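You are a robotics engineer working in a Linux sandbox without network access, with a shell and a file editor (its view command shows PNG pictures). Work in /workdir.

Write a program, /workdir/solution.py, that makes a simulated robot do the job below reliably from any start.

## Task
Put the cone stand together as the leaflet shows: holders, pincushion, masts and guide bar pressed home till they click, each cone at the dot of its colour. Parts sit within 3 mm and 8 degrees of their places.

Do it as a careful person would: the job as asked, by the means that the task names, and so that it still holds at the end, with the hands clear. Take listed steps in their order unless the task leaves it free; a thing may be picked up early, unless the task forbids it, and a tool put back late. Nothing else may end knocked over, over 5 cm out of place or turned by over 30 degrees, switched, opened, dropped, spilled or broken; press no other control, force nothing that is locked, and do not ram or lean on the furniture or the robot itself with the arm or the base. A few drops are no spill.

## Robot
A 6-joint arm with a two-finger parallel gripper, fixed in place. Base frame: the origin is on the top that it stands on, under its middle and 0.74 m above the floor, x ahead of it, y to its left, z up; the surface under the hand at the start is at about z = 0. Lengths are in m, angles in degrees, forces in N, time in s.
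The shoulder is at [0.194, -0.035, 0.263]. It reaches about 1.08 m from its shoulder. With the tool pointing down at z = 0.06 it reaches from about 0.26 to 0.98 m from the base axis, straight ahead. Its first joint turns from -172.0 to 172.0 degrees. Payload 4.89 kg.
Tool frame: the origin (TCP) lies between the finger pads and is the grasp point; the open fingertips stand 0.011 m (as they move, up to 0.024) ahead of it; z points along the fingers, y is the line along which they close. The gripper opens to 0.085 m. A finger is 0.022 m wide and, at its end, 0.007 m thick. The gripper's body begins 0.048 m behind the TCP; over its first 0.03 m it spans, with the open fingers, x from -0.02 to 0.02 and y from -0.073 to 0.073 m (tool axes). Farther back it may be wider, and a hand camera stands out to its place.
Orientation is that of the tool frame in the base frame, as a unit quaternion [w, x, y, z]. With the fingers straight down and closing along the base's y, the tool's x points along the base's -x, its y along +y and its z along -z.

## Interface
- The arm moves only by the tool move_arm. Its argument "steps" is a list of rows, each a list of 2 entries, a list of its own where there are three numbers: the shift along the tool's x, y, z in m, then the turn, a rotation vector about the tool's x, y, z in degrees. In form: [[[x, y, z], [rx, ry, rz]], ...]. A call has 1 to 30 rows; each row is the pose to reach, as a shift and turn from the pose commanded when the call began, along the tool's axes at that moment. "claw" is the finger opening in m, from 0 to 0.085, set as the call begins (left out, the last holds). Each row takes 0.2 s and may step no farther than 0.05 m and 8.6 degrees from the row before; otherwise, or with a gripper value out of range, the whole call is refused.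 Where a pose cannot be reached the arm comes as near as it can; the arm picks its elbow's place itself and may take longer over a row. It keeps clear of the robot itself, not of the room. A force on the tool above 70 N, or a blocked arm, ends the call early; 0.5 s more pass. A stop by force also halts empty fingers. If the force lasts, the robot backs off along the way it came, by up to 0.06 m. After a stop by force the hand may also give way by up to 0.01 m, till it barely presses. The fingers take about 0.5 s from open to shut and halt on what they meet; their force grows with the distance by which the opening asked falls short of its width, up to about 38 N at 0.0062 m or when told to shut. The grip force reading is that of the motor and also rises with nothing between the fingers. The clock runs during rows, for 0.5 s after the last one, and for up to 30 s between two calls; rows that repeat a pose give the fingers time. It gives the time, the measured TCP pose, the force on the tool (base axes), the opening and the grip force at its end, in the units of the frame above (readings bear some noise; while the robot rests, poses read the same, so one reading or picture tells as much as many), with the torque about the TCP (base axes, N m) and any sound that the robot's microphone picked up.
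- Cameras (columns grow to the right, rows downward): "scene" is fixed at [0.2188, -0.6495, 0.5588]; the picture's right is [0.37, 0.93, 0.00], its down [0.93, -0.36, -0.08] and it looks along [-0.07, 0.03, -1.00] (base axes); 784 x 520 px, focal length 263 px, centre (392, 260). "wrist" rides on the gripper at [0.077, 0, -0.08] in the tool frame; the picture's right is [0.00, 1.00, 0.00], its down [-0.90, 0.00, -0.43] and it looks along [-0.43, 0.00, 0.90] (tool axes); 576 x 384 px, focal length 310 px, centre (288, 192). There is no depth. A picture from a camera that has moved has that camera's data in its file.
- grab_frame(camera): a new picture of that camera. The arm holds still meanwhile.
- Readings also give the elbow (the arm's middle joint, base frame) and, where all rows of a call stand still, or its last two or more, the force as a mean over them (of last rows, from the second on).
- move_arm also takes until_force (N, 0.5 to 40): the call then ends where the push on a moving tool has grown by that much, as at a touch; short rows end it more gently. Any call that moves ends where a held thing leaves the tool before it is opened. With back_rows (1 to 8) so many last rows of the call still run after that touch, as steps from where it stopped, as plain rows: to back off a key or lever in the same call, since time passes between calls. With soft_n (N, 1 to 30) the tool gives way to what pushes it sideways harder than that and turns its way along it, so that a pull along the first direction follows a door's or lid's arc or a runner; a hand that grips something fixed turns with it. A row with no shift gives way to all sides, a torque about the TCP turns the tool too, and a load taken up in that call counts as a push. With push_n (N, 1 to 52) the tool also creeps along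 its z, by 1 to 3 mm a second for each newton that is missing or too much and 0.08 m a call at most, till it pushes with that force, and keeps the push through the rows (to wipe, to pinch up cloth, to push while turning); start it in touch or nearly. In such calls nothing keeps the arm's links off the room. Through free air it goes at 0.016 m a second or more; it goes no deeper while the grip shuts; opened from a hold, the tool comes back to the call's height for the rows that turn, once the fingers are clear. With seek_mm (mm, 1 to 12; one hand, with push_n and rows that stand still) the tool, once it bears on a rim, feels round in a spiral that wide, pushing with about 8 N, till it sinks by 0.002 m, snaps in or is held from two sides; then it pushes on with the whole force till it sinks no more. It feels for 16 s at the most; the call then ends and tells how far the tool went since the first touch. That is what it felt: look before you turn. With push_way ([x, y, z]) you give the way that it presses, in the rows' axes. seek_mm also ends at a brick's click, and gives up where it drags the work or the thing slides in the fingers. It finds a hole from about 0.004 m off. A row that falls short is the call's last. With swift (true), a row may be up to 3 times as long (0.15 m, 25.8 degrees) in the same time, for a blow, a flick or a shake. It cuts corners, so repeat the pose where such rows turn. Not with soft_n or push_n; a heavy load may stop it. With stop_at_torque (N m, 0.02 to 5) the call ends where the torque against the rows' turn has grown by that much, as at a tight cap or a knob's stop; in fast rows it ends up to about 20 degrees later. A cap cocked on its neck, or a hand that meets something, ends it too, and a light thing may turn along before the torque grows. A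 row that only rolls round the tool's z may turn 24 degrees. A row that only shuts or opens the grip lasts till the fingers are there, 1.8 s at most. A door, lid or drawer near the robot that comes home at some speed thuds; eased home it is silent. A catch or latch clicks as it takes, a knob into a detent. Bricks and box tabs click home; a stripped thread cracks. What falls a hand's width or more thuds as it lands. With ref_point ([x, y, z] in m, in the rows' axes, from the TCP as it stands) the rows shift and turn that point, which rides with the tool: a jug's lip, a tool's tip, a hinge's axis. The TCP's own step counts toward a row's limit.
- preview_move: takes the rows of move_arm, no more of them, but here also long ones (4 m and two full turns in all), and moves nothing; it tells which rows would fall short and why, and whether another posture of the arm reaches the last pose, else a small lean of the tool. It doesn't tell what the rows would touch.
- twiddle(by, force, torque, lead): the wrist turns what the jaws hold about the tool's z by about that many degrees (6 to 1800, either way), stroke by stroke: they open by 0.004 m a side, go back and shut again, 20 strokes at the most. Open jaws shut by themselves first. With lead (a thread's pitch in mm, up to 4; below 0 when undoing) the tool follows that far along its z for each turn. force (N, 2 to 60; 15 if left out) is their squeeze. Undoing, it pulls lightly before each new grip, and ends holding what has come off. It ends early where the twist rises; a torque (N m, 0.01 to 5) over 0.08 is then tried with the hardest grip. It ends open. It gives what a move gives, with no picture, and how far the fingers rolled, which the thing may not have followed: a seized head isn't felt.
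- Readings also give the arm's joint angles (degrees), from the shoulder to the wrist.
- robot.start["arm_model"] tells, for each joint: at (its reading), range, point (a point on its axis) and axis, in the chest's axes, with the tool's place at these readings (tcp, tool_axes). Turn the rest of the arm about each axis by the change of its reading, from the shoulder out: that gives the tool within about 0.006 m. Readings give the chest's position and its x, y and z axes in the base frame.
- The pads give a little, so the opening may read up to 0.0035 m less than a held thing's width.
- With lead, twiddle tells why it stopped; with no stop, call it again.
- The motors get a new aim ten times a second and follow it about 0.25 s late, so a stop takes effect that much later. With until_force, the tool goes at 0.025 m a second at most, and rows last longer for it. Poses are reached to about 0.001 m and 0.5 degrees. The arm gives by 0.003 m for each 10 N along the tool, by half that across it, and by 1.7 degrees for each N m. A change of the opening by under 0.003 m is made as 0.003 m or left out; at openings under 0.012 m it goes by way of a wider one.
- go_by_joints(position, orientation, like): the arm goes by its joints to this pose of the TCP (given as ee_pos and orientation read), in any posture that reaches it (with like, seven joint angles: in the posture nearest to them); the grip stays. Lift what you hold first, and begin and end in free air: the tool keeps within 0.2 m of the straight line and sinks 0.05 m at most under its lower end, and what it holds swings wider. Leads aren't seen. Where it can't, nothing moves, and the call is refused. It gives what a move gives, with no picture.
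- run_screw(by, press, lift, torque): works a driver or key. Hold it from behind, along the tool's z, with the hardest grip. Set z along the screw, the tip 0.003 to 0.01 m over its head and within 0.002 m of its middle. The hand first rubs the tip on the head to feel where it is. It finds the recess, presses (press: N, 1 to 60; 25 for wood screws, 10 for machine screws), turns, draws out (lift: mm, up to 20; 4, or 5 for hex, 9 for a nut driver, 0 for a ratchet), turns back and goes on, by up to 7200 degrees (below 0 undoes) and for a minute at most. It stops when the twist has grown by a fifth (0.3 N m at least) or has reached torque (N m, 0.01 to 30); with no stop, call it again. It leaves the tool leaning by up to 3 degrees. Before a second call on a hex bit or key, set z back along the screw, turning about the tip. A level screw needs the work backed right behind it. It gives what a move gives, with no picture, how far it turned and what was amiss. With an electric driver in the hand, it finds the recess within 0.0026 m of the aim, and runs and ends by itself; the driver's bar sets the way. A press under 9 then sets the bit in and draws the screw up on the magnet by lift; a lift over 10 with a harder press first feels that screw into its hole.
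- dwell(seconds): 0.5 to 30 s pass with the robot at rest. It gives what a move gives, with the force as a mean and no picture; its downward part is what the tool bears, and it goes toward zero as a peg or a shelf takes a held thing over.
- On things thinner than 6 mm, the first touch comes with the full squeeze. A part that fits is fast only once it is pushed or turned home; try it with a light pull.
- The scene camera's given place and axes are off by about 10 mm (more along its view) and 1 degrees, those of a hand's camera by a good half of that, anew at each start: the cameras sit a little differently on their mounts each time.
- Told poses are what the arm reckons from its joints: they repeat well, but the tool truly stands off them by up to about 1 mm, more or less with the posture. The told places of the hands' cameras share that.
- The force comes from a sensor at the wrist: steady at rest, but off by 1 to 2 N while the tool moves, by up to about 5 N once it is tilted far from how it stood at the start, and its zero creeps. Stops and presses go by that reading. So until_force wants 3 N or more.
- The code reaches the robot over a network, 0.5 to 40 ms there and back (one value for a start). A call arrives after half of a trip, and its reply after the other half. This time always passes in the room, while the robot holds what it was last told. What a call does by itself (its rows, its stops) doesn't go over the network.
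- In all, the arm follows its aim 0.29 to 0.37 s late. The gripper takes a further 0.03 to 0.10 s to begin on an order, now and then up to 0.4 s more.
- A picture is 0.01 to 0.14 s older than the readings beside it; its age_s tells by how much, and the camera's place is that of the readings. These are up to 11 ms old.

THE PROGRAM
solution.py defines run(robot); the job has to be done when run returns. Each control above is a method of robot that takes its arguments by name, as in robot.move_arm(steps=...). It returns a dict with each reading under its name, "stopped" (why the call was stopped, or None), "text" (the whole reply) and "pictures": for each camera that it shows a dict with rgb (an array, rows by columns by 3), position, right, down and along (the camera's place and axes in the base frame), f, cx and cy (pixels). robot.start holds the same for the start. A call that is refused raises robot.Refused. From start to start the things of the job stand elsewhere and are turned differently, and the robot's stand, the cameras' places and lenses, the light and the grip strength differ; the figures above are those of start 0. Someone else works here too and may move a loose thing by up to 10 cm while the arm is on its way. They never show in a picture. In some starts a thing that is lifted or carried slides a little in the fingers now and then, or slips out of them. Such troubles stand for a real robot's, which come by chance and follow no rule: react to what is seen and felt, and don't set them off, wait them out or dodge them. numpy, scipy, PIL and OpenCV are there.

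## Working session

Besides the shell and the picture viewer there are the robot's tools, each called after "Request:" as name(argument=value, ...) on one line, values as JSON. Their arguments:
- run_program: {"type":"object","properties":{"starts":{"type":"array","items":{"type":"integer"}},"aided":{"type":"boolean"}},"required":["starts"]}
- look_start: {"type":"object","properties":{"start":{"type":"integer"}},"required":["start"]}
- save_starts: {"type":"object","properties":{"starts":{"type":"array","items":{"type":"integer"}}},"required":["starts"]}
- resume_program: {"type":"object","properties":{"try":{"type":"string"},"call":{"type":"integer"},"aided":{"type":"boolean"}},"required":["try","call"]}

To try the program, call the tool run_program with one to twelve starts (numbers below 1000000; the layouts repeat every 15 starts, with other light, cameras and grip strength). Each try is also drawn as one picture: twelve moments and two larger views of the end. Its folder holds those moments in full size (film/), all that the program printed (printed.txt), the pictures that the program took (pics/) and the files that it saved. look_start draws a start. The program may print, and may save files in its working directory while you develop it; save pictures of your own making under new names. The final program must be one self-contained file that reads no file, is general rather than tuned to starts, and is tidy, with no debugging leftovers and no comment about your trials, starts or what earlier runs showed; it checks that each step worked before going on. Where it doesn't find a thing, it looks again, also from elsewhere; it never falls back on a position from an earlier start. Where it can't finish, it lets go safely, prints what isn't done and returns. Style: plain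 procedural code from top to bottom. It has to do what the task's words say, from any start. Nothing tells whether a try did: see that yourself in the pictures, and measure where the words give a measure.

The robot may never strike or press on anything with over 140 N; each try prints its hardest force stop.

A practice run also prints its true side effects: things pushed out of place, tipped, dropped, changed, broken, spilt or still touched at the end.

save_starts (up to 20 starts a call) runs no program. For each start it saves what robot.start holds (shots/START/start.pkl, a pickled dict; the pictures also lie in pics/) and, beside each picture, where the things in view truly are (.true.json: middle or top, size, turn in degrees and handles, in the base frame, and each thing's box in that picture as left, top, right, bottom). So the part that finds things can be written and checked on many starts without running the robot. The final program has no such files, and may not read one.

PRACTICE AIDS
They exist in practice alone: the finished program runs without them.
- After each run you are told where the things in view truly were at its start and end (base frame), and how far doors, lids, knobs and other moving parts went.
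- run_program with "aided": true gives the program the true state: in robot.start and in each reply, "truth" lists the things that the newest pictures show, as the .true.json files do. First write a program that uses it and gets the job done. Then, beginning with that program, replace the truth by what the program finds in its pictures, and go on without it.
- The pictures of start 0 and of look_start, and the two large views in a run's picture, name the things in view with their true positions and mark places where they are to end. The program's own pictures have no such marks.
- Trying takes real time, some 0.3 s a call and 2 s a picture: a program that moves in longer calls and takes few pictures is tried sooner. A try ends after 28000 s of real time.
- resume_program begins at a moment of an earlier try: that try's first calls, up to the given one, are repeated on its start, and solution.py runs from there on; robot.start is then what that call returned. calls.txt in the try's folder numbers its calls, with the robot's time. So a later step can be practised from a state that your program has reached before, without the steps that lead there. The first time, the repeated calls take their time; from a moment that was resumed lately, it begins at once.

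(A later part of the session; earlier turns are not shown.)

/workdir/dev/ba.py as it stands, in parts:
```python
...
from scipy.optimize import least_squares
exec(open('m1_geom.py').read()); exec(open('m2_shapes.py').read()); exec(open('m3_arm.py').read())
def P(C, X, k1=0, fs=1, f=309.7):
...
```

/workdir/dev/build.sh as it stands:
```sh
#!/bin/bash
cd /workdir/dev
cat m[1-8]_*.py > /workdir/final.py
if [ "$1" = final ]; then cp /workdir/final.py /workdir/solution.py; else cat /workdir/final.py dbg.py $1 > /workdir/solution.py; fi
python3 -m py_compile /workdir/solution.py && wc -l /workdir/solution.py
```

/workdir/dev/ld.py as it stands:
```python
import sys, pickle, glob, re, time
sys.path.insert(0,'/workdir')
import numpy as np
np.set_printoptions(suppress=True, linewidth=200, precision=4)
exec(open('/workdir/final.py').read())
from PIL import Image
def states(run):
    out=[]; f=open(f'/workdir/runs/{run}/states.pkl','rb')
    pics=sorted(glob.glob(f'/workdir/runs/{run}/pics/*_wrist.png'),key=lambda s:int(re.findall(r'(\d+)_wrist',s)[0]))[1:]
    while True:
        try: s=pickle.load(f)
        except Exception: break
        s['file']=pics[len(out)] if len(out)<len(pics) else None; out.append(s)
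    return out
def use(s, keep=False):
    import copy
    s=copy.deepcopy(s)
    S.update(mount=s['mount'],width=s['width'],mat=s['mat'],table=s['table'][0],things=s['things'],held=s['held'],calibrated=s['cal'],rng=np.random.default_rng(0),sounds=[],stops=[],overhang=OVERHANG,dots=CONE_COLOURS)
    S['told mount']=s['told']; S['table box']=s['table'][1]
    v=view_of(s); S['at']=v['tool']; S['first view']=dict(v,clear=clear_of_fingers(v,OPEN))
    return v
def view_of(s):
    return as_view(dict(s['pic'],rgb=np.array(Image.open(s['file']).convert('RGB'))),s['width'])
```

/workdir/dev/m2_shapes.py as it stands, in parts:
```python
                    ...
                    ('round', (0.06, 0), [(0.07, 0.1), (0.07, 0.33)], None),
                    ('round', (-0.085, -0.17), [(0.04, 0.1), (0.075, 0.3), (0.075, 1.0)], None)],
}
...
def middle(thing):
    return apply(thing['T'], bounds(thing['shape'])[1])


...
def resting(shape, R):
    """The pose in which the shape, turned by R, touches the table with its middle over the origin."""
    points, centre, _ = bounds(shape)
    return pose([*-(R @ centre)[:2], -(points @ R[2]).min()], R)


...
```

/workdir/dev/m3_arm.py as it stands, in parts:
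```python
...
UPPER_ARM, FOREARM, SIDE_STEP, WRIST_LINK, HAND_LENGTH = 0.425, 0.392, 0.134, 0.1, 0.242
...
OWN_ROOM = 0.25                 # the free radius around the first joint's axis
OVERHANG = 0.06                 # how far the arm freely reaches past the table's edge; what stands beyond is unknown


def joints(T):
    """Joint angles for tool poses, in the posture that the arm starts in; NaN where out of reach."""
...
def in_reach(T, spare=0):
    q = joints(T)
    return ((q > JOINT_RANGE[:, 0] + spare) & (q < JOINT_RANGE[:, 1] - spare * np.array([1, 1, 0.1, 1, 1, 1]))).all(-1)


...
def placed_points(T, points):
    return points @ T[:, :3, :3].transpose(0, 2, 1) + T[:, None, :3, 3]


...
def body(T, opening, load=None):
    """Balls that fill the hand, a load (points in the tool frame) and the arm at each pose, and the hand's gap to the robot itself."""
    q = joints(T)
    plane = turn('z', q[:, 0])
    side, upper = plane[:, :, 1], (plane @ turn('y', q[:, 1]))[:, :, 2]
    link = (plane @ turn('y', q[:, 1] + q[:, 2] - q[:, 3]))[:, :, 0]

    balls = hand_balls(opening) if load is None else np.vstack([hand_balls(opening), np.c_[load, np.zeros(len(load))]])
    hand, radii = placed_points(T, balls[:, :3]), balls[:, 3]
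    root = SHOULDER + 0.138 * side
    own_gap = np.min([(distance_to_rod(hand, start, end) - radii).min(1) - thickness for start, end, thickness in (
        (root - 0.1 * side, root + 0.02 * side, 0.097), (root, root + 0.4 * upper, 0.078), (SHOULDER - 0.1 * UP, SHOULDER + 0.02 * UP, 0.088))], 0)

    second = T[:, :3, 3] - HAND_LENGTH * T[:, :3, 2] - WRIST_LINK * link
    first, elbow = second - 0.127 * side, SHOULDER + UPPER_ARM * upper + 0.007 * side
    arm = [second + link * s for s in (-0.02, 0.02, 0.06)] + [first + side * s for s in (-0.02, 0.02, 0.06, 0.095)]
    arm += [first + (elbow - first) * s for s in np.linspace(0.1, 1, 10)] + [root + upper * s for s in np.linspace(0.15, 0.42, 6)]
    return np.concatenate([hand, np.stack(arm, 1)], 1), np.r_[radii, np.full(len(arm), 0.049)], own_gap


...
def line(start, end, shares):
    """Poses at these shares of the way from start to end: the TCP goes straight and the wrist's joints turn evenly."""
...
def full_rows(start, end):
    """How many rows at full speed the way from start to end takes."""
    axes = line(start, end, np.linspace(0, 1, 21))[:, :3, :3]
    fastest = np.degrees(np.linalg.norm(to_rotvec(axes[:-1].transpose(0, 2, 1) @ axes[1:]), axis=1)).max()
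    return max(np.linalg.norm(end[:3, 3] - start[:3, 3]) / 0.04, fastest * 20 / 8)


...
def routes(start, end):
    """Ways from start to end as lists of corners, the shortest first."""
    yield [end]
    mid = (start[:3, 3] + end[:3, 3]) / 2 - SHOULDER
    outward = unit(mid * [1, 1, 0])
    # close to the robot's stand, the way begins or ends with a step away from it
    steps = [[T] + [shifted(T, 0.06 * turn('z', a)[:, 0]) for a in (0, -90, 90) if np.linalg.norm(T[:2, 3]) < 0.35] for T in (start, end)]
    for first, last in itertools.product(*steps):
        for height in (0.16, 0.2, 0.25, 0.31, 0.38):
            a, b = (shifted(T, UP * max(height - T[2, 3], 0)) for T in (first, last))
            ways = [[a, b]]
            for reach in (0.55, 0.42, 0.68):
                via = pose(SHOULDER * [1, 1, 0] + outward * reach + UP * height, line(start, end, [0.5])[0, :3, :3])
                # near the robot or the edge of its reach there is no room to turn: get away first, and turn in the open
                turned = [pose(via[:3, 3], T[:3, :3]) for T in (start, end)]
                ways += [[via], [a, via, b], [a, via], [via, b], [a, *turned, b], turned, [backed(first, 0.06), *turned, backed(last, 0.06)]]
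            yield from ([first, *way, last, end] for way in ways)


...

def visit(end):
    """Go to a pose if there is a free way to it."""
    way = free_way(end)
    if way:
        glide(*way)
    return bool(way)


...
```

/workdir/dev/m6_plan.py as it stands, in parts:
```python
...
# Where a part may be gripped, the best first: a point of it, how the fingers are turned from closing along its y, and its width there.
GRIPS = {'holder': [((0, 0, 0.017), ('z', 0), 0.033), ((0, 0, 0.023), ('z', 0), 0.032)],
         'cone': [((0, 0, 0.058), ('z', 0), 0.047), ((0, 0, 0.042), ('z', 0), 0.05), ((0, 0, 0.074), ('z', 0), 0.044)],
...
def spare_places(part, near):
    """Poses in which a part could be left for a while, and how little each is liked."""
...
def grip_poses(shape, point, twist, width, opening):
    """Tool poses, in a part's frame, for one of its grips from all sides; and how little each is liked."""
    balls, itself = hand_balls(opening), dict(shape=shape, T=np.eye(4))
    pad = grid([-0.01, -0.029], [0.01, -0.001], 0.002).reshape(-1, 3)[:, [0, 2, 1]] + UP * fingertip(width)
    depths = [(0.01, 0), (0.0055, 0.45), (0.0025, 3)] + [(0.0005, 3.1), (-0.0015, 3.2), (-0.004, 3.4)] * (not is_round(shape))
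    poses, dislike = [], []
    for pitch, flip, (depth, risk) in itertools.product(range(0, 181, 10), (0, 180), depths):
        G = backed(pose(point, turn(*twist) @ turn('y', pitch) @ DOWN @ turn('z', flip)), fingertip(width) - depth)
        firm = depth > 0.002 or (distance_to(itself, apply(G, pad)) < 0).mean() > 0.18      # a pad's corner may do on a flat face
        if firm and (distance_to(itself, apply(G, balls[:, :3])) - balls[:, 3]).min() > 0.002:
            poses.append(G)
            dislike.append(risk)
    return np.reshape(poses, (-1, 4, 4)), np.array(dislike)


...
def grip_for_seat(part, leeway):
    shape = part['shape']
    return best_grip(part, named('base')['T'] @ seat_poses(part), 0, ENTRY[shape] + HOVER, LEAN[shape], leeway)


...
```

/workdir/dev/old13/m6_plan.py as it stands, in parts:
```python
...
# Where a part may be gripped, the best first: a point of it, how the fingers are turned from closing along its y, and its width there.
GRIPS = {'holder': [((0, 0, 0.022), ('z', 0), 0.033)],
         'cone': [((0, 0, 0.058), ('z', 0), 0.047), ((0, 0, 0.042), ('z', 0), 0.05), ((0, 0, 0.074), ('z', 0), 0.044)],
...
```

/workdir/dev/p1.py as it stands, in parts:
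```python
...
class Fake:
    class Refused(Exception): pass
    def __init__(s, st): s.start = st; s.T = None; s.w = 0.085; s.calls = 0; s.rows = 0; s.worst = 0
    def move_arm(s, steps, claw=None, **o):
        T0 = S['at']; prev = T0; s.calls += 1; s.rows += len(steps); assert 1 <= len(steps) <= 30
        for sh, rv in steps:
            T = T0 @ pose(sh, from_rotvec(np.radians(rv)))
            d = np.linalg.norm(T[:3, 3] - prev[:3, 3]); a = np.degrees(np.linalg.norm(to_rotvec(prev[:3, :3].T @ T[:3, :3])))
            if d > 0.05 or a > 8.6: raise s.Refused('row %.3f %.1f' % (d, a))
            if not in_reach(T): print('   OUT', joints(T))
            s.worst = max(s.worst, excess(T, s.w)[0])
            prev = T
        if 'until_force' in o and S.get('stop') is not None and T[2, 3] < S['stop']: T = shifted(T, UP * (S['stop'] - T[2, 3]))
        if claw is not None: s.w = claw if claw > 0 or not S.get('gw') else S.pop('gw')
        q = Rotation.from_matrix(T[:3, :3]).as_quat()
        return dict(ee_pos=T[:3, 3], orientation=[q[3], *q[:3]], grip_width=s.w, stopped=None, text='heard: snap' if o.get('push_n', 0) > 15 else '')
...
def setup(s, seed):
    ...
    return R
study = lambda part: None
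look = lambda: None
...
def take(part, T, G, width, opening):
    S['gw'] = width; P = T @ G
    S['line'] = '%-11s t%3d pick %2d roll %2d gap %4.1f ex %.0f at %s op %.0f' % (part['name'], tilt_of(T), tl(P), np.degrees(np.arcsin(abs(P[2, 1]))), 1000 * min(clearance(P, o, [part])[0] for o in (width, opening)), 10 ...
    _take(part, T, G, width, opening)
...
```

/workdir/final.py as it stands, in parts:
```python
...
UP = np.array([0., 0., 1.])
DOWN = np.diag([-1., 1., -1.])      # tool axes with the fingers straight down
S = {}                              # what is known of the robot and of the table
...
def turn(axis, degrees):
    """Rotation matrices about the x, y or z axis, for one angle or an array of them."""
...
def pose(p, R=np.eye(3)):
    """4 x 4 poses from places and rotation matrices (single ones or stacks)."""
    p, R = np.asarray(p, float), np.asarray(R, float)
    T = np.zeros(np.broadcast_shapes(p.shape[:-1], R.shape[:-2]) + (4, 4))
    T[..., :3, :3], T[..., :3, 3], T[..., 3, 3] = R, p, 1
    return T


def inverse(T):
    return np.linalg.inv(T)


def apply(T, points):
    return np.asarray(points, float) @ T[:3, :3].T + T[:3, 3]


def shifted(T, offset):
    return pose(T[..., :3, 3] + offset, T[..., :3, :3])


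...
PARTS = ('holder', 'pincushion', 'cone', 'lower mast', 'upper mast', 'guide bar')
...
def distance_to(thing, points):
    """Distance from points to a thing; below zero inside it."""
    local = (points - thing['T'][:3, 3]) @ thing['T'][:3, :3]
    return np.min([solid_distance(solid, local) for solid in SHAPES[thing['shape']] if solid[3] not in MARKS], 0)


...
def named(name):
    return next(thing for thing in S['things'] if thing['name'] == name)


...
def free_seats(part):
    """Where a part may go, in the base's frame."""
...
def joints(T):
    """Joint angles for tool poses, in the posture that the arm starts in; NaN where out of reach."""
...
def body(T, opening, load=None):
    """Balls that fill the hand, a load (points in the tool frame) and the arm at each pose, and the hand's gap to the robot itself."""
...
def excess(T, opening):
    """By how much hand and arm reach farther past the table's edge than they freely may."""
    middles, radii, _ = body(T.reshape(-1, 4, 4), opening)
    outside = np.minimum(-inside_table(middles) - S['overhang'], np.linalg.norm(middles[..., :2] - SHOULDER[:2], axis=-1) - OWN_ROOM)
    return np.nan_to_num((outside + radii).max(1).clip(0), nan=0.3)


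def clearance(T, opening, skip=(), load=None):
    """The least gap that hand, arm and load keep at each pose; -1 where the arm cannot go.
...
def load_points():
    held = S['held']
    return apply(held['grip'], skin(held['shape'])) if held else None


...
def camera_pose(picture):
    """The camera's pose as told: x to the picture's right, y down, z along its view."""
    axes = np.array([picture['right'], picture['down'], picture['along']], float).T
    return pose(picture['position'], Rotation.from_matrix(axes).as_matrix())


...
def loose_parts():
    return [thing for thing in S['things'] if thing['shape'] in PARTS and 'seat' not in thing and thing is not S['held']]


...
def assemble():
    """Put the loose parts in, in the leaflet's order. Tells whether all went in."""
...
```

```bash
cd /workdir/dev; sed -i "s/^study = lambda part: None/study = lambda part: part.update(seen=middle(part))/" p1.py; (python3 p1.py 1 0 2 3 4 5 6 7 > /tmp/p1a.txt 2>&1 &) ; timeout 570 python3 p1.py 8 9 10 11 12 13 14 > /tmp/p1b.txt 2>&1; sleep 5; cat /tmp/p1a.txt /tmp/p1b.txt | sed -E 's/ +/ /g' | awk '/holder .* ex 0 at .* ex 0 tilt/ && !/gap [0-6]\./ {next} {print}' | cut -c1-120 | head -150
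```

```text
start 8
 pincushion t 0 pick 10 roll 0 gap 29.4 ex 0 at [-1. 0. 7.] op 8 -> 10 gap 13.7 ex 0 tilt 0
 upper mast t 0 pick 20 roll 0 gap 37.7 ex 0 at [-3. 0. 41.] op 8 -> 20 gap 19.6 ex 0 tilt 0
Trying again: there is no free way.
 guide bar t 0 pick 30 roll 0 gap 5.1 ex 0 at [68. 0. 13.] op 8 -> 0 gap 3.9 ex 0 tilt 29
Traceback (most recent call last):
 File "/workdir/dev/p1.py", line 79, in <module>
 assemble(); stand_clear()
 ~~~~~~~~^^
 File "<string>", line 78, in assemble
 File "<string>", line 30, in advance
 File "/workdir/dev/p1.py", line 48, in <lambda>
 study = lambda part: part.update(seen=middle(part))
 ~~~~~~^^^^^^
 File "<string>", line 85, in middle
 File "<string>", line 77, in apply
TypeError: 'NoneType' object is not subscriptable
```

```bash
cd /workdir/dev; sleep 100; cat /tmp/p1a.txt | sed -E 's/ +/ /g' | awk '/holder .* ex 0 at .* ex 0 tilt/ && !/gap [0-6]\./ {next} {print}' | cut -c1-120 | head -70; pgrep -f p1.py
```

```text
4711
```

```bash
cd /workdir/dev; pkill -f p1.py; cat > p4.py <<'E'
import sys; A=sys.argv[1:]; sys.argv=sys.argv[:1]
exec(open('p1.py').read().split("if __name__")[0])
_fw=free_way
def free_way(end):
    t0=time.time(); w=_fw(end)
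    if not w or time.time()-t0>2:
        ends=np.array([S['at'],end]); print('   way',bool(w),'%.1fs'%(time.time()-t0),ends[:,:3,3].tolist() and ends[:,:3,3].round(3).tolist(),joints(ends).round().tolist(),clearance(ends,S['width'],[S['held']],load_points()),excess(ends,S['width']),flush=True)
        if not w: raise SystemExit
    return w
_bg=best_grip
def best_grip(part,*a):
    t0=time.time(); g=_bg(part,*a)
    if time.time()-t0>3 or not g: print('   grip',part['name'],bool(g),a[-1],'%.1fs'%(time.time()-t0),flush=True)
    return g
for s in map(int,A):
    R = setup(s, s); t0 = time.time(); print('start', s,flush=True)
    try: assemble()
    except SystemExit: pass
    print('   left', [p['name'] for p in loose_parts()], 'calls', R.calls, 'rows', R.rows, 'worst %.0f'%(1000*R.worst), '%.0f s' % (time.time() - t0),flush=True)
E
timeout 200 python3 -u p4.py 1 > /tmp/p1a.txt 2>&1 & timeout 200 python3 -u p4.py 8 > /tmp/p1b.txt 2>&1; wait; cat /tmp/p1a.txt /tmp/p1b.txt | sed -E 's/ +/ /g' | cut -c1-250 | head -60
```

```text
start 1
 grip holder False 0 0.5s
 holder t110 pick 28 roll 28 gap 4.7 ex 0 at [-2. 0. 24.] op 8 -> 12 gap 15.6 ex 0 tilt 98
 grip holder False 0 1.8s
 grip holder True 0 3.7s
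 holder t 98 pick 28 roll 0 gap 10.4 ex 0 at [-5. 0. 15.] op 8 -> 56 gap 11.4 ex 0 tilt 13
 holder t 13 pick 4 roll 0 gap 31.4 ex 0 at [-2. 0. 13.] op 8 -> 10 gap 20.0 ex 0 tilt 0
 grip holder False 0 1.0s
 holder t 98 pick 23 roll 14 gap 9.3 ex 0 at [-5. 0. 22.] op 8 -> 66 gap 8.1 ex 0 tilt 14
 holder t 14 pick 4 roll 0 gap 31.4 ex 0 at [-2. 0. 13.] op 8 -> 10 gap 20.0 ex 0 tilt 0
 grip holder False 0 0.8s
 holder t 99 pick 39 roll 0 gap 9.2 ex 0 at [-5. 0. 14.] op 8 -> 46 gap 5.1 ex 0 tilt 14
 holder t 14 pick 14 roll 0 gap 28.2 ex 0 at [ 0. 0. 13.] op 8 -> 0 gap 20.0 ex 0 tilt 0
 grip holder False 0 1.0s
 holder t 99 pick 29 roll 0 gap 11.3 ex 0 at [-5. 0. 15.] op 8 -> 56 gap 11.4 ex 0 tilt 13
 holder t 13 pick 4 roll 0 gap 31.4 ex 0 at [-2. 0. 13.] op 8 -> 10 gap 20.0 ex 0 tilt 0
 left [] calls 193 rows 1731 worst 0 36 s
start 8
 grip holder False 0 0.7s
 holder t 98 pick 28 roll 0 gap 8.8 ex 0 at [-5. 0. 15.] op 8 -> 56 gap 11.4 ex 0 tilt 14
 holder t 14 pick 14 roll 0 gap 28.2 ex 0 at [ 0. 0. 13.] op 8 -> 0 gap 20.0 ex 0 tilt 0
 grip holder False 0 2.4s
 grip holder True 0 4.7s
 holder t 98 pick 28 roll 0 gap 11.4 ex 0 at [-5. 0. 15.] op 8 -> 56 gap 11.4 ex 0 tilt 14
 holder t 14 pick 14 roll 0 gap 28.2 ex 0 at [ 0. 0. 13.] op 8 -> 0 gap 20.0 ex 0 tilt 0
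 grip holder False 0 0.5s
 holder t 99 pick 1 roll 0 gap 14.3 ex 0 at [-5. 0. 18.] op 8 -> 2 gap 15.3 ex 0 tilt 98
 grip holder False 0 1.9s
 grip holder True 0 3.5s
 holder t 98 pick 28 roll 0 gap 10.4 ex 0 at [-5. 0. 15.] op 8 -> 56 gap 11.4 ex 0 tilt 13
 holder t 13 pick 14 roll 0 gap 28.2 ex 0 at [ 0. 0. 13.] op 8 -> 0 gap 20.0 ex 0 tilt 0
 grip holder False 0 0.6s
 holder t 99 pick 15 roll 14 gap 8.1 ex 0 at [-5. 0. 18.] op 8 -> 2 gap 15.3 ex 0 tilt 98
 grip holder False 0 1.7s
 grip holder True 0 3.3s
 holder t 98 pick 28 roll 0 gap 10.4 ex 0 at [-5. 0. 15.] op 8 -> 56 gap 11.4 ex 0 tilt 13
 holder t 13 pick 14 roll 0 gap 28.2 ex 0 at [ 0. 0. 13.] op 8 -> 0 gap 20.0 ex 0 tilt 0
 pincushion t 0 pick 10 roll 0 gap 29.4 ex 0 at [-1. 0. 7.] op 8 -> 10 gap 13.7 ex 0 tilt 0
 upper mast t 0 pick 20 roll 0 gap 37.7 ex 0 at [-3. 0. 41.] op 8 -> 20 gap 19.6 ex 0 tilt 0
 way False 18.2s [[0.163, -0.274, 0.07], [0.165, -0.555, 0.267]] [[-94.0, 15.0, 136.0, 121.0, 93.0, -4.0], [-91.0, 29.0, 76.0, 76.0, 94.0, -7.0]] [0.009 0.027] [0. 0.]
 left [] calls 198 rows 1779 worst 1 63 s
```

```bash
cd /workdir/dev; python3 - <<'E'
def sub(f, a, b):
    s=open(f).read(); assert s.count(a)==1, (f,a,s.count(a)); open(f,'w').write(s.replace(a,b))
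sub('m6_plan.py',"[((0, 0, 0.017), ('z', 0), 0.033), ((0, 0, 0.023), ('z', 0), 0.032)]","[((0, 0, 0.022), ('z', 0), 0.033)]")
sub('m6_plan.py',"[(0.01, 0), (0.0055, 0.45), (0.0025, 3)] +","[(0.015, 0)] * (shape == 'holder') + [(0.01, 0.15), (0.0055, 0.6), (0.0025, 3)] +")
E
cat > p5.py <<'E'
exec(open('p4.py').read().split("for s in map")[0])
R=setup(8,8)
for t in S['things']:
    if t['shape'] in PARTS and t['shape']!='guide bar':
        t['seat']=pose(free_seats(t)[0]); t['T']=named('base')['T']@t['seat']
S['at']=pose([0.25,-0.5,0.3],DOWN)
p=named('guide bar'); print(p['T']); g=grip_for_seat(p,0); take(p,*g); print(S['line'])
for off in ([0,0,0],[0,0,.02],[0,0,.04],[0,0,.06],[0,0,.1],[0.03,0,0],[.06,0,0],[0,-.06,0],[.06,0,.04],[.06,0,.1],[0,-.06,.04]):
    T=shifted(S['at'],np.array(off)); print(off,clearance(T,S['width'],[p],load_points()),clearance(T,S['width'],[p]), distance_to(named('robot stand'),apply(T,load_points())).min().round(3))
E
python3 p5.py
```

```text
[[-0.017 -1.     0.     0.162]
 [ 1.    -0.017  0.    -0.194]
 [ 0.     0.     1.     0.019]
 [ 0.     0.     0.     1.   ]]
guide bar   t  0 pick 30 roll  0 gap  5.1 ex 0 at [68.  0. 13.] op 8
[0, 0, 0] [0.009] [0.014] 0.011
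[0, 0, 0.02] [0.001] [0.015] 0.001
[0, 0, 0.04] [0.001] [0.015] 0.001
[0, 0, 0.06] [0.001] [0.016] 0.001
[0, 0, 0.1] [0.015] [0.015] 0.024
[0.03, 0, 0] [-0.004] [-0.004] 0.032
[0.06, 0, 0] [-0.005] [-0.005] 0.061
[0, -0.06, 0] [-0.014] [-0.014] 0.014
[0.06, 0, 0.04] [0.035] [0.035] 0.061
[0.06, 0, 0.1] [0.041] [0.041] 0.07
[0, -0.06, 0.04] [0.001] [0.006] 0.001
```

```bash
cd /workdir/dev; python3 - <<'E'
def sub(f, a, b):
    s=open(f).read(); assert s.count(a)==1, (f,a,s.count(a)); open(f,'w').write(s.replace(a,b))
def between(f, a, b, new):
    s=open(f).read(); i=s.index(a); j=s.index(b) if b else len(s); open(f,'w').write(s[:i]+new+s[j:])
sub('m3_arm.py',"""    steps = [[T] + [shifted(T, 0.06 * turn('z', a)[:, 0]) for a in (0, -90, 90) if np.linalg.norm(T[:2, 3]) < 0.35] for T in (start, end)]
""","""    away = [0.06 * turn('z', a)[:, 0] + rise * UP for rise in (0.04, 0) for a in (0, -90, 90)]
    steps = [[T] + [shifted(T, step) for step in away if np.linalg.norm(T[:2, 3]) < 0.35] for T in (start, end)]
""")
between('m3_arm.py','def free_way(','def visit(','''def grade(start, end, ends, end_gaps, end_excess):
    """The first of the demands that a leg of a way meets. Close to the way's ends, no more is asked than holds there."""
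    if not in_reach(end):
        return len(DEMANDS)
    fine, load = line(start, end, np.linspace(0, 1, int(2.5 * full_rows(start, end)) + 2)[1:]), load_points()
    offsets = fine[:, None, :3, 3] - ends[:, :3, 3]
    away, aside = np.linalg.norm(offsets, axis=2), np.linalg.norm(offsets[..., :2], axis=2)
    heights = placed_points(fine, np.array([[0, 0, 0.025]]) if load is None else load)[..., 2].min(1)
    gaps = clearance(fine, S['width'], [S['held']], load)
    getting_free = (gaps == -1) & (end_gaps[0] == -1) & (away[:, 0] < 0.05)
    enough = (np.maximum(end_gaps, -0.1) - 0.002 + away / 6).min(1)
    beyond = excess(fine, S['width']) - (end_excess - aside / 4).max(1).clip(0)
    for k, (gap, height, leeway) in enumerate(DEMANDS):
        if ((gaps >= np.minimum(gap, enough)) & ((heights > height) | (aside.min(1) < 0.05)) & (beyond < leeway) | getting_free).all():
            return k
    return len(DEMANDS)


def free_way(end):
    """The corners of a way to a pose through free air; None if there is none."""
    ends, grades = np.array([S['at'], end]), {}
    end_gaps, end_excess = clearance(ends, S['width'], [S['held']], load_points()), excess(ends, S['width'])
    for demand in range(len(DEMANDS) * int(end_gaps[1] > -1)):
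        for corners in routes(*ends):
            legs = [(a, b) for a, b in zip([ends[0]] + corners, corners) if np.abs(a - b).max() > 1e-6] or [ends]
            for a, b in legs:
                key = a.tobytes() + b.tobytes()
                if key not in grades:
                    grades[key] = grade(a, b, ends, end_gaps, end_excess)
                if grades[key] > demand:
                    break
            else:
                return [b for _, b in legs]
    return None


''')
sub('m3_arm.py',"""what stands beyond is unknown
""","""what stands beyond is unknown
# What is asked of a way, the most first: the gap to known things, a height above anything loose, and the leeway past the overhang.
DEMANDS = ((0.025, 0.125, 0.004), (0.012, 0.115, 0.01), (0.005, 0.115, 0.02), (0.005, -1, 0.02), (0.005, -1, 0.1))
""")
E
./build.sh; timeout 575 python3 -u p4.py 8 9 10 11 12 13 14 > /tmp/p1b.txt 2>&1 & timeout 575 python3 -u p4.py 0 1 2 3 4 5 6 7 > /tmp/p1a.txt 2>&1; wait; cat /tmp/p1a.txt /tmp/p1b.txt | sed -E 's/ +/ /g' | grep -v "grip holder" | awk '/(holder|mast|cushion) .* ex 0 at .* ex 0 tilt/ && !/gap [0-6]\./ {next} {print}' | cut -c1-200 | head -120
```

```text
1702 /workdir/solution.py
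start 0
 holder t 13 pick 14 roll 0 gap 26.2 ex 0 at [ 0. 0. 12.] op 8 -> 0 gap 14.7 ex 2 tilt 0
 red cone t 0 pick 0 roll 0 gap 19.5 ex 0 at [ 0. 0. 48.] op 8 -> 0 gap 14.7 ex 2 tilt 0
 grip green cone False 0 0.9s
 green cone t 96 pick 15 roll 14 gap 17.0 ex 0 at [-5. 0. 43.] op 8 -> 4 gap 31.4 ex 0 tilt 96
 grip green cone False 0 2.7s
 grip green cone True 0 4.8s
 green cone t 96 pick 36 roll 0 gap 12.1 ex 0 at [-9. 0. 53.] op 8 -> 60 gap 8.1 ex 0 tilt 0
 guide bar t 0 pick 30 roll 29 gap 5.9 ex 0 at [69. 1. 13.] op 8 -> 30 gap 48.2 ex 0 tilt 0
 left [] calls 182 rows 1591 worst 47 27 s
start 1
 holder t110 pick 28 roll 28 gap 5.0 ex 0 at [-2. 0. 23.] op 8 -> 12 gap 16.1 ex 0 tilt 98
 left [] calls 194 rows 1762 worst 0 25 s
start 2
 guide bar t 0 pick 30 roll 29 gap 5.9 ex 0 at [69. -1. 13.] op 8 -> 30 gap 48.2 ex 0 tilt 0
 left [] calls 167 rows 1504 worst 37 15 s
start 3
 grip yellow cone False 0 1.7s
 yellow cone t 96 pick 36 roll 0 gap 13.0 ex 0 at [-9. 0. 53.] op 8 -> 60 gap 50.0 ex 0 tilt 0
 guide bar t 0 pick 30 roll 0 gap 10.5 ex 0 at [66. 0. 10.] op 8 -> 30 gap 49.9 ex 0 tilt 0
 left [] calls 171 rows 1517 worst 147 21 s
start 4
 guide bar t 0 pick 30 roll 29 gap 5.9 ex 0 at [69. -1. 13.] op 8 -> 30 gap 48.2 ex 0 tilt 0
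 left [] calls 187 rows 1716 worst 16 21 s
start 5
 grip green cone False 0 0.8s
 green cone t 96 pick 16 roll 14 gap 13.6 ex 0 at [-5. 0. 58.] op 8 -> 6 gap 26.8 ex 0 tilt 96
 grip green cone False 0 2.8s
 grip green cone True 0 4.7s
 green cone t 96 pick 26 roll 0 gap 13.6 ex 0 at [-9. 0. 55.] op 8 -> 70 gap 28.2 ex 0 tilt 0
 guide bar t 0 pick 20 roll 0 gap 13.1 ex 0 at [67. 0. 10.] op 8 -> 20 gap 49.2 ex 0 tilt 0
 left [] calls 205 rows 1908 worst 50 32 s
start 6
 grip pincushion False 0 1.2s
 grip green cone False 0 1.4s
 green cone t 96 pick 14 roll 0 gap 20.7 ex 0 at [-9. 0. 45.] op 8 -> 14 gap 19.0 ex 0 tilt 96
 grip green cone False 0 3.9s
 grip green cone True 0 5.7s
 green cone t 96 pick 36 roll 0 gap 12.1 ex 0 at [-9. 0. 53.] op 8 -> 60 gap 8.0 ex 0 tilt 0
 guide bar t 0 pick 60 roll 0 gap 6.4 ex 0 at [64. 0. 12.] op 8 -> 60 gap 54.2 ex 0 tilt 0
 left [] calls 195 rows 1819 worst 0 34 s
start 7
 holder t 84 pick 34 roll 0 gap 5.0 ex 0 at [-4. 0. 18.] op 8 -> 50 gap 15.0 ex 0 tilt 0
 guide bar t 0 pick 10 roll 0 gap 16.3 ex 0 at [68. 0. 10.] op 8 -> 10 gap 34.7 ex 0 tilt 0
 left [] calls 176 rows 1663 worst 0 18 s
start 8
 guide bar t 0 pick 30 roll 0 gap 5.1 ex 0 at [68. 0. 13.] op 8 -> 30 gap 31.5 ex 0 tilt 0
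 left [] calls 210 rows 1878 worst 1 29 s
start 9
 pincushion t 0 pick 0 roll 0 gap 14.0 ex 0 at [0. 0. 7.] op 8 -> 0 gap 8.3 ex 12 tilt 0
 guide bar t 0 pick 30 roll 29 gap 5.9 ex 0 at [69. 1. 13.] op 8 -> 30 gap 48.2 ex 0 tilt 0
 left [] calls 154 rows 1411 worst 12 14 s
start 10
 grip green cone False 0 0.3s
 grip green cone False 0 0.2s
 grip green cone False 0 0.3s
 grip green cone False 0.05 0.8s
 green cone t100 pick 33 roll 14 gap 8.2 ex 28 at [-5. 0. 40.] op 8 -> 70 gap 13.6 ex 0 tilt 0
 guide bar t 0 pick 30 roll 0 gap 10.5 ex 0 at [66. 0. 10.] op 8 -> 30 gap 49.9 ex 0 tilt 0
 left [] calls 160 rows 1422 worst 28 17 s
start 11
 holder t 99 pick 25 roll 14 gap 5.9 ex 0 at [-2. 0. 23.] op 8 -> 22 gap 12.4 ex 0 tilt 97
 left [] calls 185 rows 1676 worst 68 22 s
start 12
 holder t 99 pick 24 roll 14 gap 6.4 ex 0 at [-2. 0. 22.] op 8 -> 66 gap 8.3 ex 0 tilt 14
 guide bar t 0 pick 30 roll 0 gap 10.5 ex 0 at [85. 0. 10.] op 8 -> 30 gap 45.6 ex 0 tilt 0
 left [] calls 173 rows 1615 worst 0 20 s
start 13
 yellow cone t 96 pick 14 roll 0 gap 14.8 ex 0 at [-9. 0. 45.] op 8 -> 14 gap 19.0 ex 0 tilt 96
 holder t 99 pick 21 roll 0 gap 11.8 ex 0 at [-5. 0. 25.] op 8 -> 22 gap 6.9 ex 0 tilt 97
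 holder t 99 pick 49 roll 0 gap 4.7 ex 0 at [-4. 0. 18.] op 5 -> 50 gap 15.0 ex 0 tilt 0
 grip yellow cone False 0 3.3s
 grip yellow cone True 0 5.0s
 yellow cone t 96 pick 26 roll 0 gap 13.6 ex 0 at [-9. 0. 55.] op 8 -> 70 gap 10.0 ex 0 tilt 0
 guide bar t 0 pick 20 roll 0 gap 13.1 ex 0 at [67. 0. 10.] op 8 -> 20 gap 21.4 ex 0 tilt 0
 left [] calls 208 rows 1930 worst 0 31 s
start 14
 grip pincushion False 0 1.4s
 grip pincushion False 0 1.2s
 grip green cone False 0 1.0s
 green cone t 96 pick 30 roll 14 gap 10.1 ex 0 at [-5. 0. 40.] op 8 -> 70 gap 13.6 ex 0 tilt 0
 grip blue cone False 0 2.6s
 grip blue cone True 0 4.9s
 blue cone t 96 pick 4 roll 0 gap 19.8 ex 0 at [-10. 0. 60.] op 8 -> 4 gap 18.6 ex 0 tilt 96
 grip blue cone False 0 2.8s
 grip blue cone True 0 4.4s
 blue cone t 96 pick 36 roll 0 gap 12.1 ex 0 at [-9. 0. 53.] op 8 -> 60 gap 8.0 ex 0 tilt 0
 guide bar t 0 pick 20 roll 0 gap 13.1 ex 0 at [67. 0. 10.] op 8 -> 20 gap 49.2 ex 0 tilt 0
 left [] calls 250 rows 2364 worst 2 56 s
```

```bash
cd /workdir/dev; cat > t10.py <<'E'
exec(open('ld.py').read())
def pole(T,w=0.03):
    m,r,own=body(T[None],w); d=np.hypot(m[0,:,0]+0.085,m[0,:,1]+0.17)-r; d[m[0,:,2]<0.1]=9; k=d.argmin(); return d[k],len(r)-k,m[0,k,2],own[0]
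out=[]
for run in ('013_start0','013_start1','013_start2','013_start6'):
    for s in states(run):
        S['mount']=s['mount']; T=camera_pose(s['pic'])@inverse(s['told']); out.append((*pole(T),run,s['call'],joints(T).round()))
out=[o for o in out if np.isfinite(o[0])]; out.sort(key=lambda o:o[0])
for o in out[:6]: print(np.round(o[:4],3),*o[4:])
s=[s for s in states('013_start1') if s['call']==175][0]; T=camera_pose(s['pic'])@inverse(s['told'])
for p in ((0.0129,0.27,0.1539),(0.1111,0.2405,0.1749)):
  for R in (T[:3,:3],DOWN): X=pose(p,R); print(p,np.round(pole(X),3),joints(X).round())
E
python3 t10.py; python3 - <<'E'
import json
for s in (0,1,2):
    print(s,[ (t['name'],t['centre']) for t in json.load(open(f'/workdir/shots/{s}/pics/000_scene.true.json'))['things'] if 'robot' in t['name'] or 'pole' in t['name']], json.load(open(f'/workdir/shots/{s}/pics/000_scene.json')).get('position'))
E
grep -h "179 \|191 " ../runs/013_start1/calls.txt | head -3; ls ../runs/013_start1/film | head -20; ls ../runs/011_start0
```

```text
[ 0.058 12.     0.518  0.264] 013_start6 539 [-104.   13.  131.  149.   73.  105.]
[ 0.059 20.     0.377  0.066] 013_start2 392 [-98.  -5. 147. 132.  91.  -3.]
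[ 0.067 12.     0.518  0.249] 013_start6 542 [-101.   11.  134.  153.   80.  -53.]
[ 0.068 10.     0.657  0.357] 013_start2 4 [-101.   10.   92.   95.  108.  -69.]
[ 0.071 11.     0.564  0.296] 013_start0 31 [-100.   13.  123.  133.   78. -104.]
[ 0.071 10.     0.633  0.36 ] 013_start6 1024 [-100.   12.  101.  110.   87. -133.]
(0.0129, 0.27, 0.1539) [0.059 1.    0.671 0.069] [ 75. -14. 147. 126.  95. -31.]
(0.0129, 0.27, 0.1539) [0.034 1.    0.656 0.078] [ 71. -21. 153. 132.  90.  71.]
(0.1111, 0.2405, 0.1749) [0.001 7.    0.651 0.06 ] [ 53. -24. 150. 120.  97. -53.]
(0.1111, 0.2405, 0.1749) [-0.024  7.     0.622  0.029] [ 45. -32. 154. 121.  90.  45.]
0 [] [0.2188, -0.6495, 0.5588]
1 [] [0.0555, 0.6422, 0.7221]
2 [] [0.3966, -0.5023, 0.7193]
179 413.5 s move_arm
191 444.8 s move_arm
00_0s.png
01_30s.png
02_65s.png
03_114s.png
04_148s.png
05_189s.png
06_245s.png
07_305s.png
08_381s.png
09_477s.png
10_591s.png
11_694s.png
calls.txt
film
film.png
pics
prev.pkl
printed.txt
solution.py
```

```bash
cd /workdir/dev; python3 - <<'E'
def sub(f, a, b):
    s=open(f).read(); assert s.count(a)==1, (f,a,s.count(a)); open(f,'w').write(s.replace(a,b))
sub('m2_shapes.py',"[(0.04, 0.1), (0.075, 0.3), (0.075, 1.0)]","[(0.038, 0.1), (0.038, 1.0)]")
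sub('m3_arm.py',"""    return np.concatenate([hand, np.stack(arm, 1)], 1), np.r_[radii, np.full(len(arm), 0.049)], own_gap
""","""    housing = [elbow, root + UPPER_ARM * upper]
    return np.concatenate([hand, np.stack(arm + housing, 1)], 1), np.r_[radii, np.full(len(arm), 0.049), 0.062, 0.077], own_gap
""")
s=open('p1.py').read()
s=s.replace("            s.worst = max(s.worst, excess(T, s.w)[0])\n","            e = excess(T, s.w)[0]\n            if e > s.worst: s.worst = e; s.where = (s.calls, T[:3, 3].round(2).tolist(), joints(T).round().tolist())\n").replace("s.worst = 0","s.worst = 0; s.where = ''")
open('p1.py','w').write(s)
s=open('p4.py').read().replace("'worst %.0f'%(1000*R.worst),","'worst %.0f'%(1000*R.worst), R.where,")
s=s.replace("    try: assemble()","""    import os
    if os.environ.get('FALL'):
        for n,(a,b) in (('lower mast',(90,0)),('upper mast',(0,90) if s%2 else (90,0)),('guide bar',(90,0))):
            p=named(n); p['seen']=middle(p); spot=spare_places(p,middle(p))[0][-1,:3,3]*[1,1,0]
            p['T']=shifted(resting(n,turn('z',37*s+len(n)*50)@turn('x',a)@turn('y',b)),spot)
        for t in S['things']:
            if t['shape'] in ('holder','cone','pincushion'): t['seat']=pose(free_seats(t)[0]); t['T']=named('base')['T']@t['seat']
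    try: assemble()""")
open('p4.py','w').write(s)
E
./build.sh; timeout 575 python3 -u p4.py 8 9 10 11 12 13 14 > /tmp/p1b.txt 2>&1 & timeout 575 python3 -u p4.py 0 1 2 3 4 5 6 7 > /tmp/p1a.txt 2>&1; wait; cat /tmp/p1a.txt /tmp/p1b.txt | sed -E 's/ +/ /g' | grep "start\|guide\|left\|Try\|way\|Error" | cut -c1-200 | paste -sd' ' | sed 's/ start /\nstart /g'
```

```text
1703 /workdir/solution.py
start 0  guide bar t 0 pick 30 roll 29 gap 5.9 ex 0 at [69. 1. 13.] op 8 -> 30 gap 48.2 ex 0 tilt 0  left [] calls 186 rows 1674 worst 47 (1, [0.05, -0.55, 0.3], [-105.0, 9.0, 102.0, 112.0, 90.0, -105.0]) 27 s
start 1  left [] calls 194 rows 1767 worst 0 25 s
start 2  guide bar t 0 pick 30 roll 29 gap 5.9 ex 0 at [69. -1. 13.] op 8 -> 30 gap 48.2 ex 0 tilt 0  left [] calls 165 rows 1497 worst 37 (1, [0.05, -0.59, 0.25], [-104.0, 17.0, 100.0, 117.0, 90.0, -104.0]) 15 s
start 3  guide bar t 0 pick 10 roll 0 gap 12.6 ex 0 at [68. 0. 10.] op 8 -> 10 gap 48.9 ex 0 tilt 0  left [] calls 170 rows 1500 worst 147 (1, [-0.08, -0.77, 0.33], [-110.0, 41.0, 50.0, 91.0, 90.0, -110.0]) 21 s
start 4  guide bar t 0 pick 10 roll 0 gap 16.3 ex 0 at [68. 0. 10.] op 8 -> 10 gap 48.9 ex 0 tilt 0  left [] calls 182 rows 1653 worst 16 (1, [0.14, -0.43, 0.31], [-98.0, -8.0, 118.0, 110.0, 90.0, -98.0]) 23 s
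start 5  guide bar t 0 pick 10 roll 0 gap 16.3 ex 0 at [68. 0. 10.] op 8 -> 10 gap 48.9 ex 0 tilt 0  left [] calls 205 rows 1914 worst 50 (1, [0.03, -0.62, 0.35], [-105.0, 17.0, 84.0, 102.0, 90.0, -105.0]) 32 s
start 6  left [] calls 196 rows 1791 worst 9 (96, [0.19, -0.64, 0.16], [-92.0, 30.0, 97.0, 129.0, 86.0, 117.0]) 34 s
start 7  guide bar t 0 pick 10 roll 0 gap 16.3 ex 0 at [68. 0. 10.] op 8 -> 10 gap 48.9 ex 0 tilt 0  left [] calls 176 rows 1659 worst 8 (158, [0.25, -0.14, 0.16], [-71.0, -16.0, 146.0, 110.0, 89.0, 2.0]) 19 s
start 8  left [] calls 210 rows 1910 worst 8 (192, [0.25, -0.2, 0.22], [-59.0, -16.0, 138.0, 112.0, 107.0, -59.0]) 29 s
start 9  guide bar t 0 pick 30 roll 29 gap 5.9 ex 0 at [69. 1. 13.] op 8 -> 30 gap 48.2 ex 0 tilt 0  left [] calls 155 rows 1422 worst 16 (151, [0.21, -0.13, 0.18], [-56.0, -18.0, 146.0, 107.0, 109.0, 49.0]) 13 s
start 10  left [] calls 159 rows 1410 worst 28 (106, [0.08, -0.92, 0.03], [-89.0, 81.0, 24.0, 111.0, 123.0, 106.0]) 16 s
start 11  left [] calls 186 rows 1684 worst 68 (1, [0.51, -0.1, 0.35], [-29.0, -5.0, 109.0, 104.0, 90.0, -29.0]) 21 s
start 12  guide bar t 0 pick 10 roll 0 gap 16.3 ex 0 at [87. 0. 10.] op 8 -> 10 gap 57.9 ex 0 tilt 0  left [] calls 174 rows 1612 worst 1 (144, [0.24, -0.22, 0.17], [-70.0, -15.0, 145.0, 127.0, 99.0, 111.0]) 21 s
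start 13  guide bar t 0 pick 10 roll 0 gap 16.3 ex 0 at [68. 0. 10.] op 8 -> 10 gap 48.9 ex 0 tilt 0  left [] calls 211 rows 1975 worst 0 (204, [0.17, -0.27, 0.06], [-95.0, 9.0, 151.0, 150.0, 91.0, -4.0]) 31 s
start 14  guide bar t 0 pick 10 roll 0 gap 16.1 ex 0 at [68. 0. 10.] op 8 -> 10 gap 48.9 ex 0 tilt 0  left [] calls 249 rows 2364 worst 4 (130, [0.53, -0.12, 0.14], [-26.0, 15.0, 122.0, 137.0, 97.0, 94.0]) 54 s
```

```bash
cd /workdir/dev; export FALL=1; timeout 575 python3 -u p4.py 8 9 10 11 12 13 14 > /tmp/p1b.txt 2>&1 & timeout 575 python3 -u p4.py 0 1 2 3 4 5 6 7 > /tmp/p1a.txt 2>&1; wait; cat /tmp/p1a.txt /tmp/p1b.txt | sed -E 's/ +/ /g; s/ at \[[^]]*\]//; s/ ex 0//g; s/ roll 0//; s/calls.*worst/worst/' | grep -v "^ grip" | cut -c1-150 | paste -sd'|' | sed 's/|start /\nstart /g' | cut -c1-600
```

```text
start 0| lower mast t 90 pick 30 gap 13.9 op 8 -> 60 gap 52.3 tilt 0| upper mast t 90 pick 20 gap 10.3 op 8 -> 70 gap 41.7 tilt 0| guide bar t 90 pick 0 gap 6.5 op 8 -> 90 gap 47.5 tilt 0| left [] worst 47 (1, [0.05, -0.55, 0.3], [-105.0, 9.0, 102.0, 112.0, 90.0, -105.0]) 6 s
start 1| lower mast t 90 pick 30 gap 13.9 op 8 -> 60 gap 52.3 tilt 0| upper mast t 90 pick 0 gap 10.0 op 8 -> 90 gap 32.0 tilt 0| guide bar t 90 pick 0 gap 4.8 op 8 -> 90 gap 47.5 tilt 0| left [] worst 0 4 s
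start 2| lower mast t 90 pick 20 gap 13.3 op 8 -> 20 gap 8.3 tilt 90| lower mast t 90 pick 20 gap 13.3 ex 9 op 8 -> 70 gap 52.0 tilt 0| upper mast t 90 pick 20 gap 10.3 op 8 -> 70 gap 41.7 tilt 0| guide bar t 90 pick 0 gap 6.5 op 8 -> 90 gap 28.7 tilt 0| left [] worst 37 (1, [0.05, -0.59, 0.25], [-104.0, 17.0, 100.0, 117.0, 90.0, -104.0]) 9 s
start 3| lower mast t 90 pick 30 gap 13.9 op 8 -> 60 gap 52.3 tilt 0| upper mast t 90 pick 30 gap 12.6 op 8 -> 60 gap 42.8 tilt 0| guide bar t 90 pick 0 gap 5.8 op 8 -> 90 gap 47.5 tilt 0| left [] worst 147 (1, [-0.08, -0.77, 0.33], [-110.0, 41.0, 50.0, 91.0, 90.0, -110.0]) 4 s
start 4| lower mast t 90 pick 10 gap 17.1 op 8 -> 10 gap 12.2 tilt 89| lower mast t 89 pick 40 gap 10.0 op 8 -> 50 gap 50.3 tilt 0| upper mast t 90 pick 20 gap 10.3 op 8 -> 70 gap 41.7 tilt 0| guide bar t 90 pick 0 gap 5.1 op 8 -> 90 gap 28.7 tilt 0| left [] worst 16 (1, [0.14, -0.43, 0.31], [-98.0, -8.0, 118.0, 110.0, 90.0, -98.0]) 5 s
start 5| lower mast t 90 pick 0 gap 7.0 op 8 -> 0 gap 2.1 tilt 90| lower mast t 90 pick 40 gap 10.0 op 8 -> 50 gap 7.0 tilt 0| upper mast t 90 pick 20 gap 12.5 op 8 -> 70 gap 39.8 tilt 0| guide bar t 90 pick 0 gap 6.5 op 8 -> 90 gap 28.7 tilt 0| left [] worst 50 (1, [0.03, -0.62, 0.35], [-105.0, 17.0, 84.0, 102.0, 90.0, -105.0]) 7 s
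start 6| lower mast t 90 pick 40 gap 10.0 op 8 -> 50 gap 50.3 tilt 0| upper mast t 90 pick 30 gap 6.6 op 8 -> 60 gap 42.9 tilt 0| guide bar t 90 pick 50 gap 5.8 op 8 -> 90 gap 11.9 tilt 0| left [] worst 12 (23, [0.3, -0.47, 0.21], [-92.0, 28.0, 148.0, 231.0, 61.0, -19.0]) 5 s
start 7| lower mast t 90 pick 10 gap 13.2 op 8 -> 10 gap 8.3 tilt 90| lower mast t 90 pick 40 gap 6.2 op 8 -> 50 gap 48.2 tilt 0| upper mast t 90 pick 20 gap 12.5 op 8 -> 70 gap 40.9 tilt 0| guide bar t 90 pick 40 gap 9.5 op 8 -> 90 gap 21.0 tilt 0| left [] worst 1 (2, [0.58, -0.05, 0.16], [-23.0, 18.0, 112.0, 121.0, 85.0, -153.0]) 5 s
start 8| lower mast t 90 pick 40 gap 10.0 op 8 -> 50 gap 7.0 tilt 0| upper mast t 90 pick 20 gap 10.3 op 8 -> 70 gap 40.6 tilt 0| guide bar t 90 pick 0 gap 6.5 op 8 -> 90 gap 28.7 tilt 0| left [] worst 0 6 s
start 9| lower mast t 90 pick 0 gap 13.0 op 8 -> 0 gap 8.1 tilt 90| lower mast t 90 pick 0 gap 13.0 op 8 -> 0 gap 8.1 tilt 90| lower mast t 90 pick 0 gap 13.0 op 8 -> 0 gap 8.1 tilt 90| lower mast t 90 pick 40 gap 10.0 ex 7 op 8 -> 50 gap 7.0 tilt 0| upper mast t 90 pick 10 gap 6.3 op 8 -> 80 gap 39.6 tilt 0| guide bar t 90 pick 0 gap 6.5 op 8 -> 90 gap 28.7 tilt 0| left [] worst 46 (29, [0.59, -0.25, 0.08], [-26.0, 43.0, 89.0, 107.0, 122.0, -49.0]) 12 s
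start 10| lower mast t 90 pick 30 gap 13.9 op 8 -> 60 gap 15.4 tilt 0| upper mast t 90 pick 20 gap 10.3 op 8 -> 70 gap 36.1 tilt 0| guide bar t 90 pick 0 gap 6.5 op 8 -> 90 gap 28.7 tilt 0| left [] worst 0 5 s
start 11| lower mast t 90 pick 0 gap 13.0 op 8 -> 0 gap 8.1 tilt 90| lower mast t 90 pick 0 gap 7.0 op 8 -> 90 gap 20.2 tilt 0|Trying again: there is no way to grip the upper mast.|Trying again: there is no way to grip the upper mast.|Trying again: there is no way to grip the upper mast.|Trying again: there is no way to grip the upper mast.|Trying again: there is no way to grip the upper mast.|Trying again: there is no way to grip the upper mast.|Trying again: there is no way to grip the upper mast.|Trying again: there is no way to grip the upper mast.| left ['upper mast', 'guide bar'] worst 6
start 12| lower mast t 90 pick 40 gap 10.0 op 8 -> 50 gap 7.0 tilt 0| upper mast t 90 pick 20 gap 10.3 op 8 -> 70 gap 41.7 tilt 0| guide bar t 90 pick 0 gap 6.5 op 8 -> 90 gap 28.7 tilt 0| left [] worst 0 4 s
start 13| lower mast t 90 pick 30 gap 13.9 op 8 -> 60 gap 52.3 tilt 0| upper mast t 90 pick 0 gap 10.0 op 8 -> 90 gap 32.0 tilt 0| guide bar t 90 pick 0 gap 5.5 op 8 -> 0 gap -1.0 tilt 90| guide bar t 90 pick 0 gap 6.5 op 8 -> 90 gap 47.5 tilt 0| left [] worst 0 7 s
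start 14| lower mast t 90 pick 30 gap 13.9 op 8 -> 60 gap 52.3 tilt 0| upper mast t 90 pick 20 gap 8.7 op 8 -> 70 gap 40.7 tilt 0| guide bar t 90 pick 0 gap 6.5 op 8 -> 90 gap 21.1 tilt 0| left [] worst 0 5 s
```

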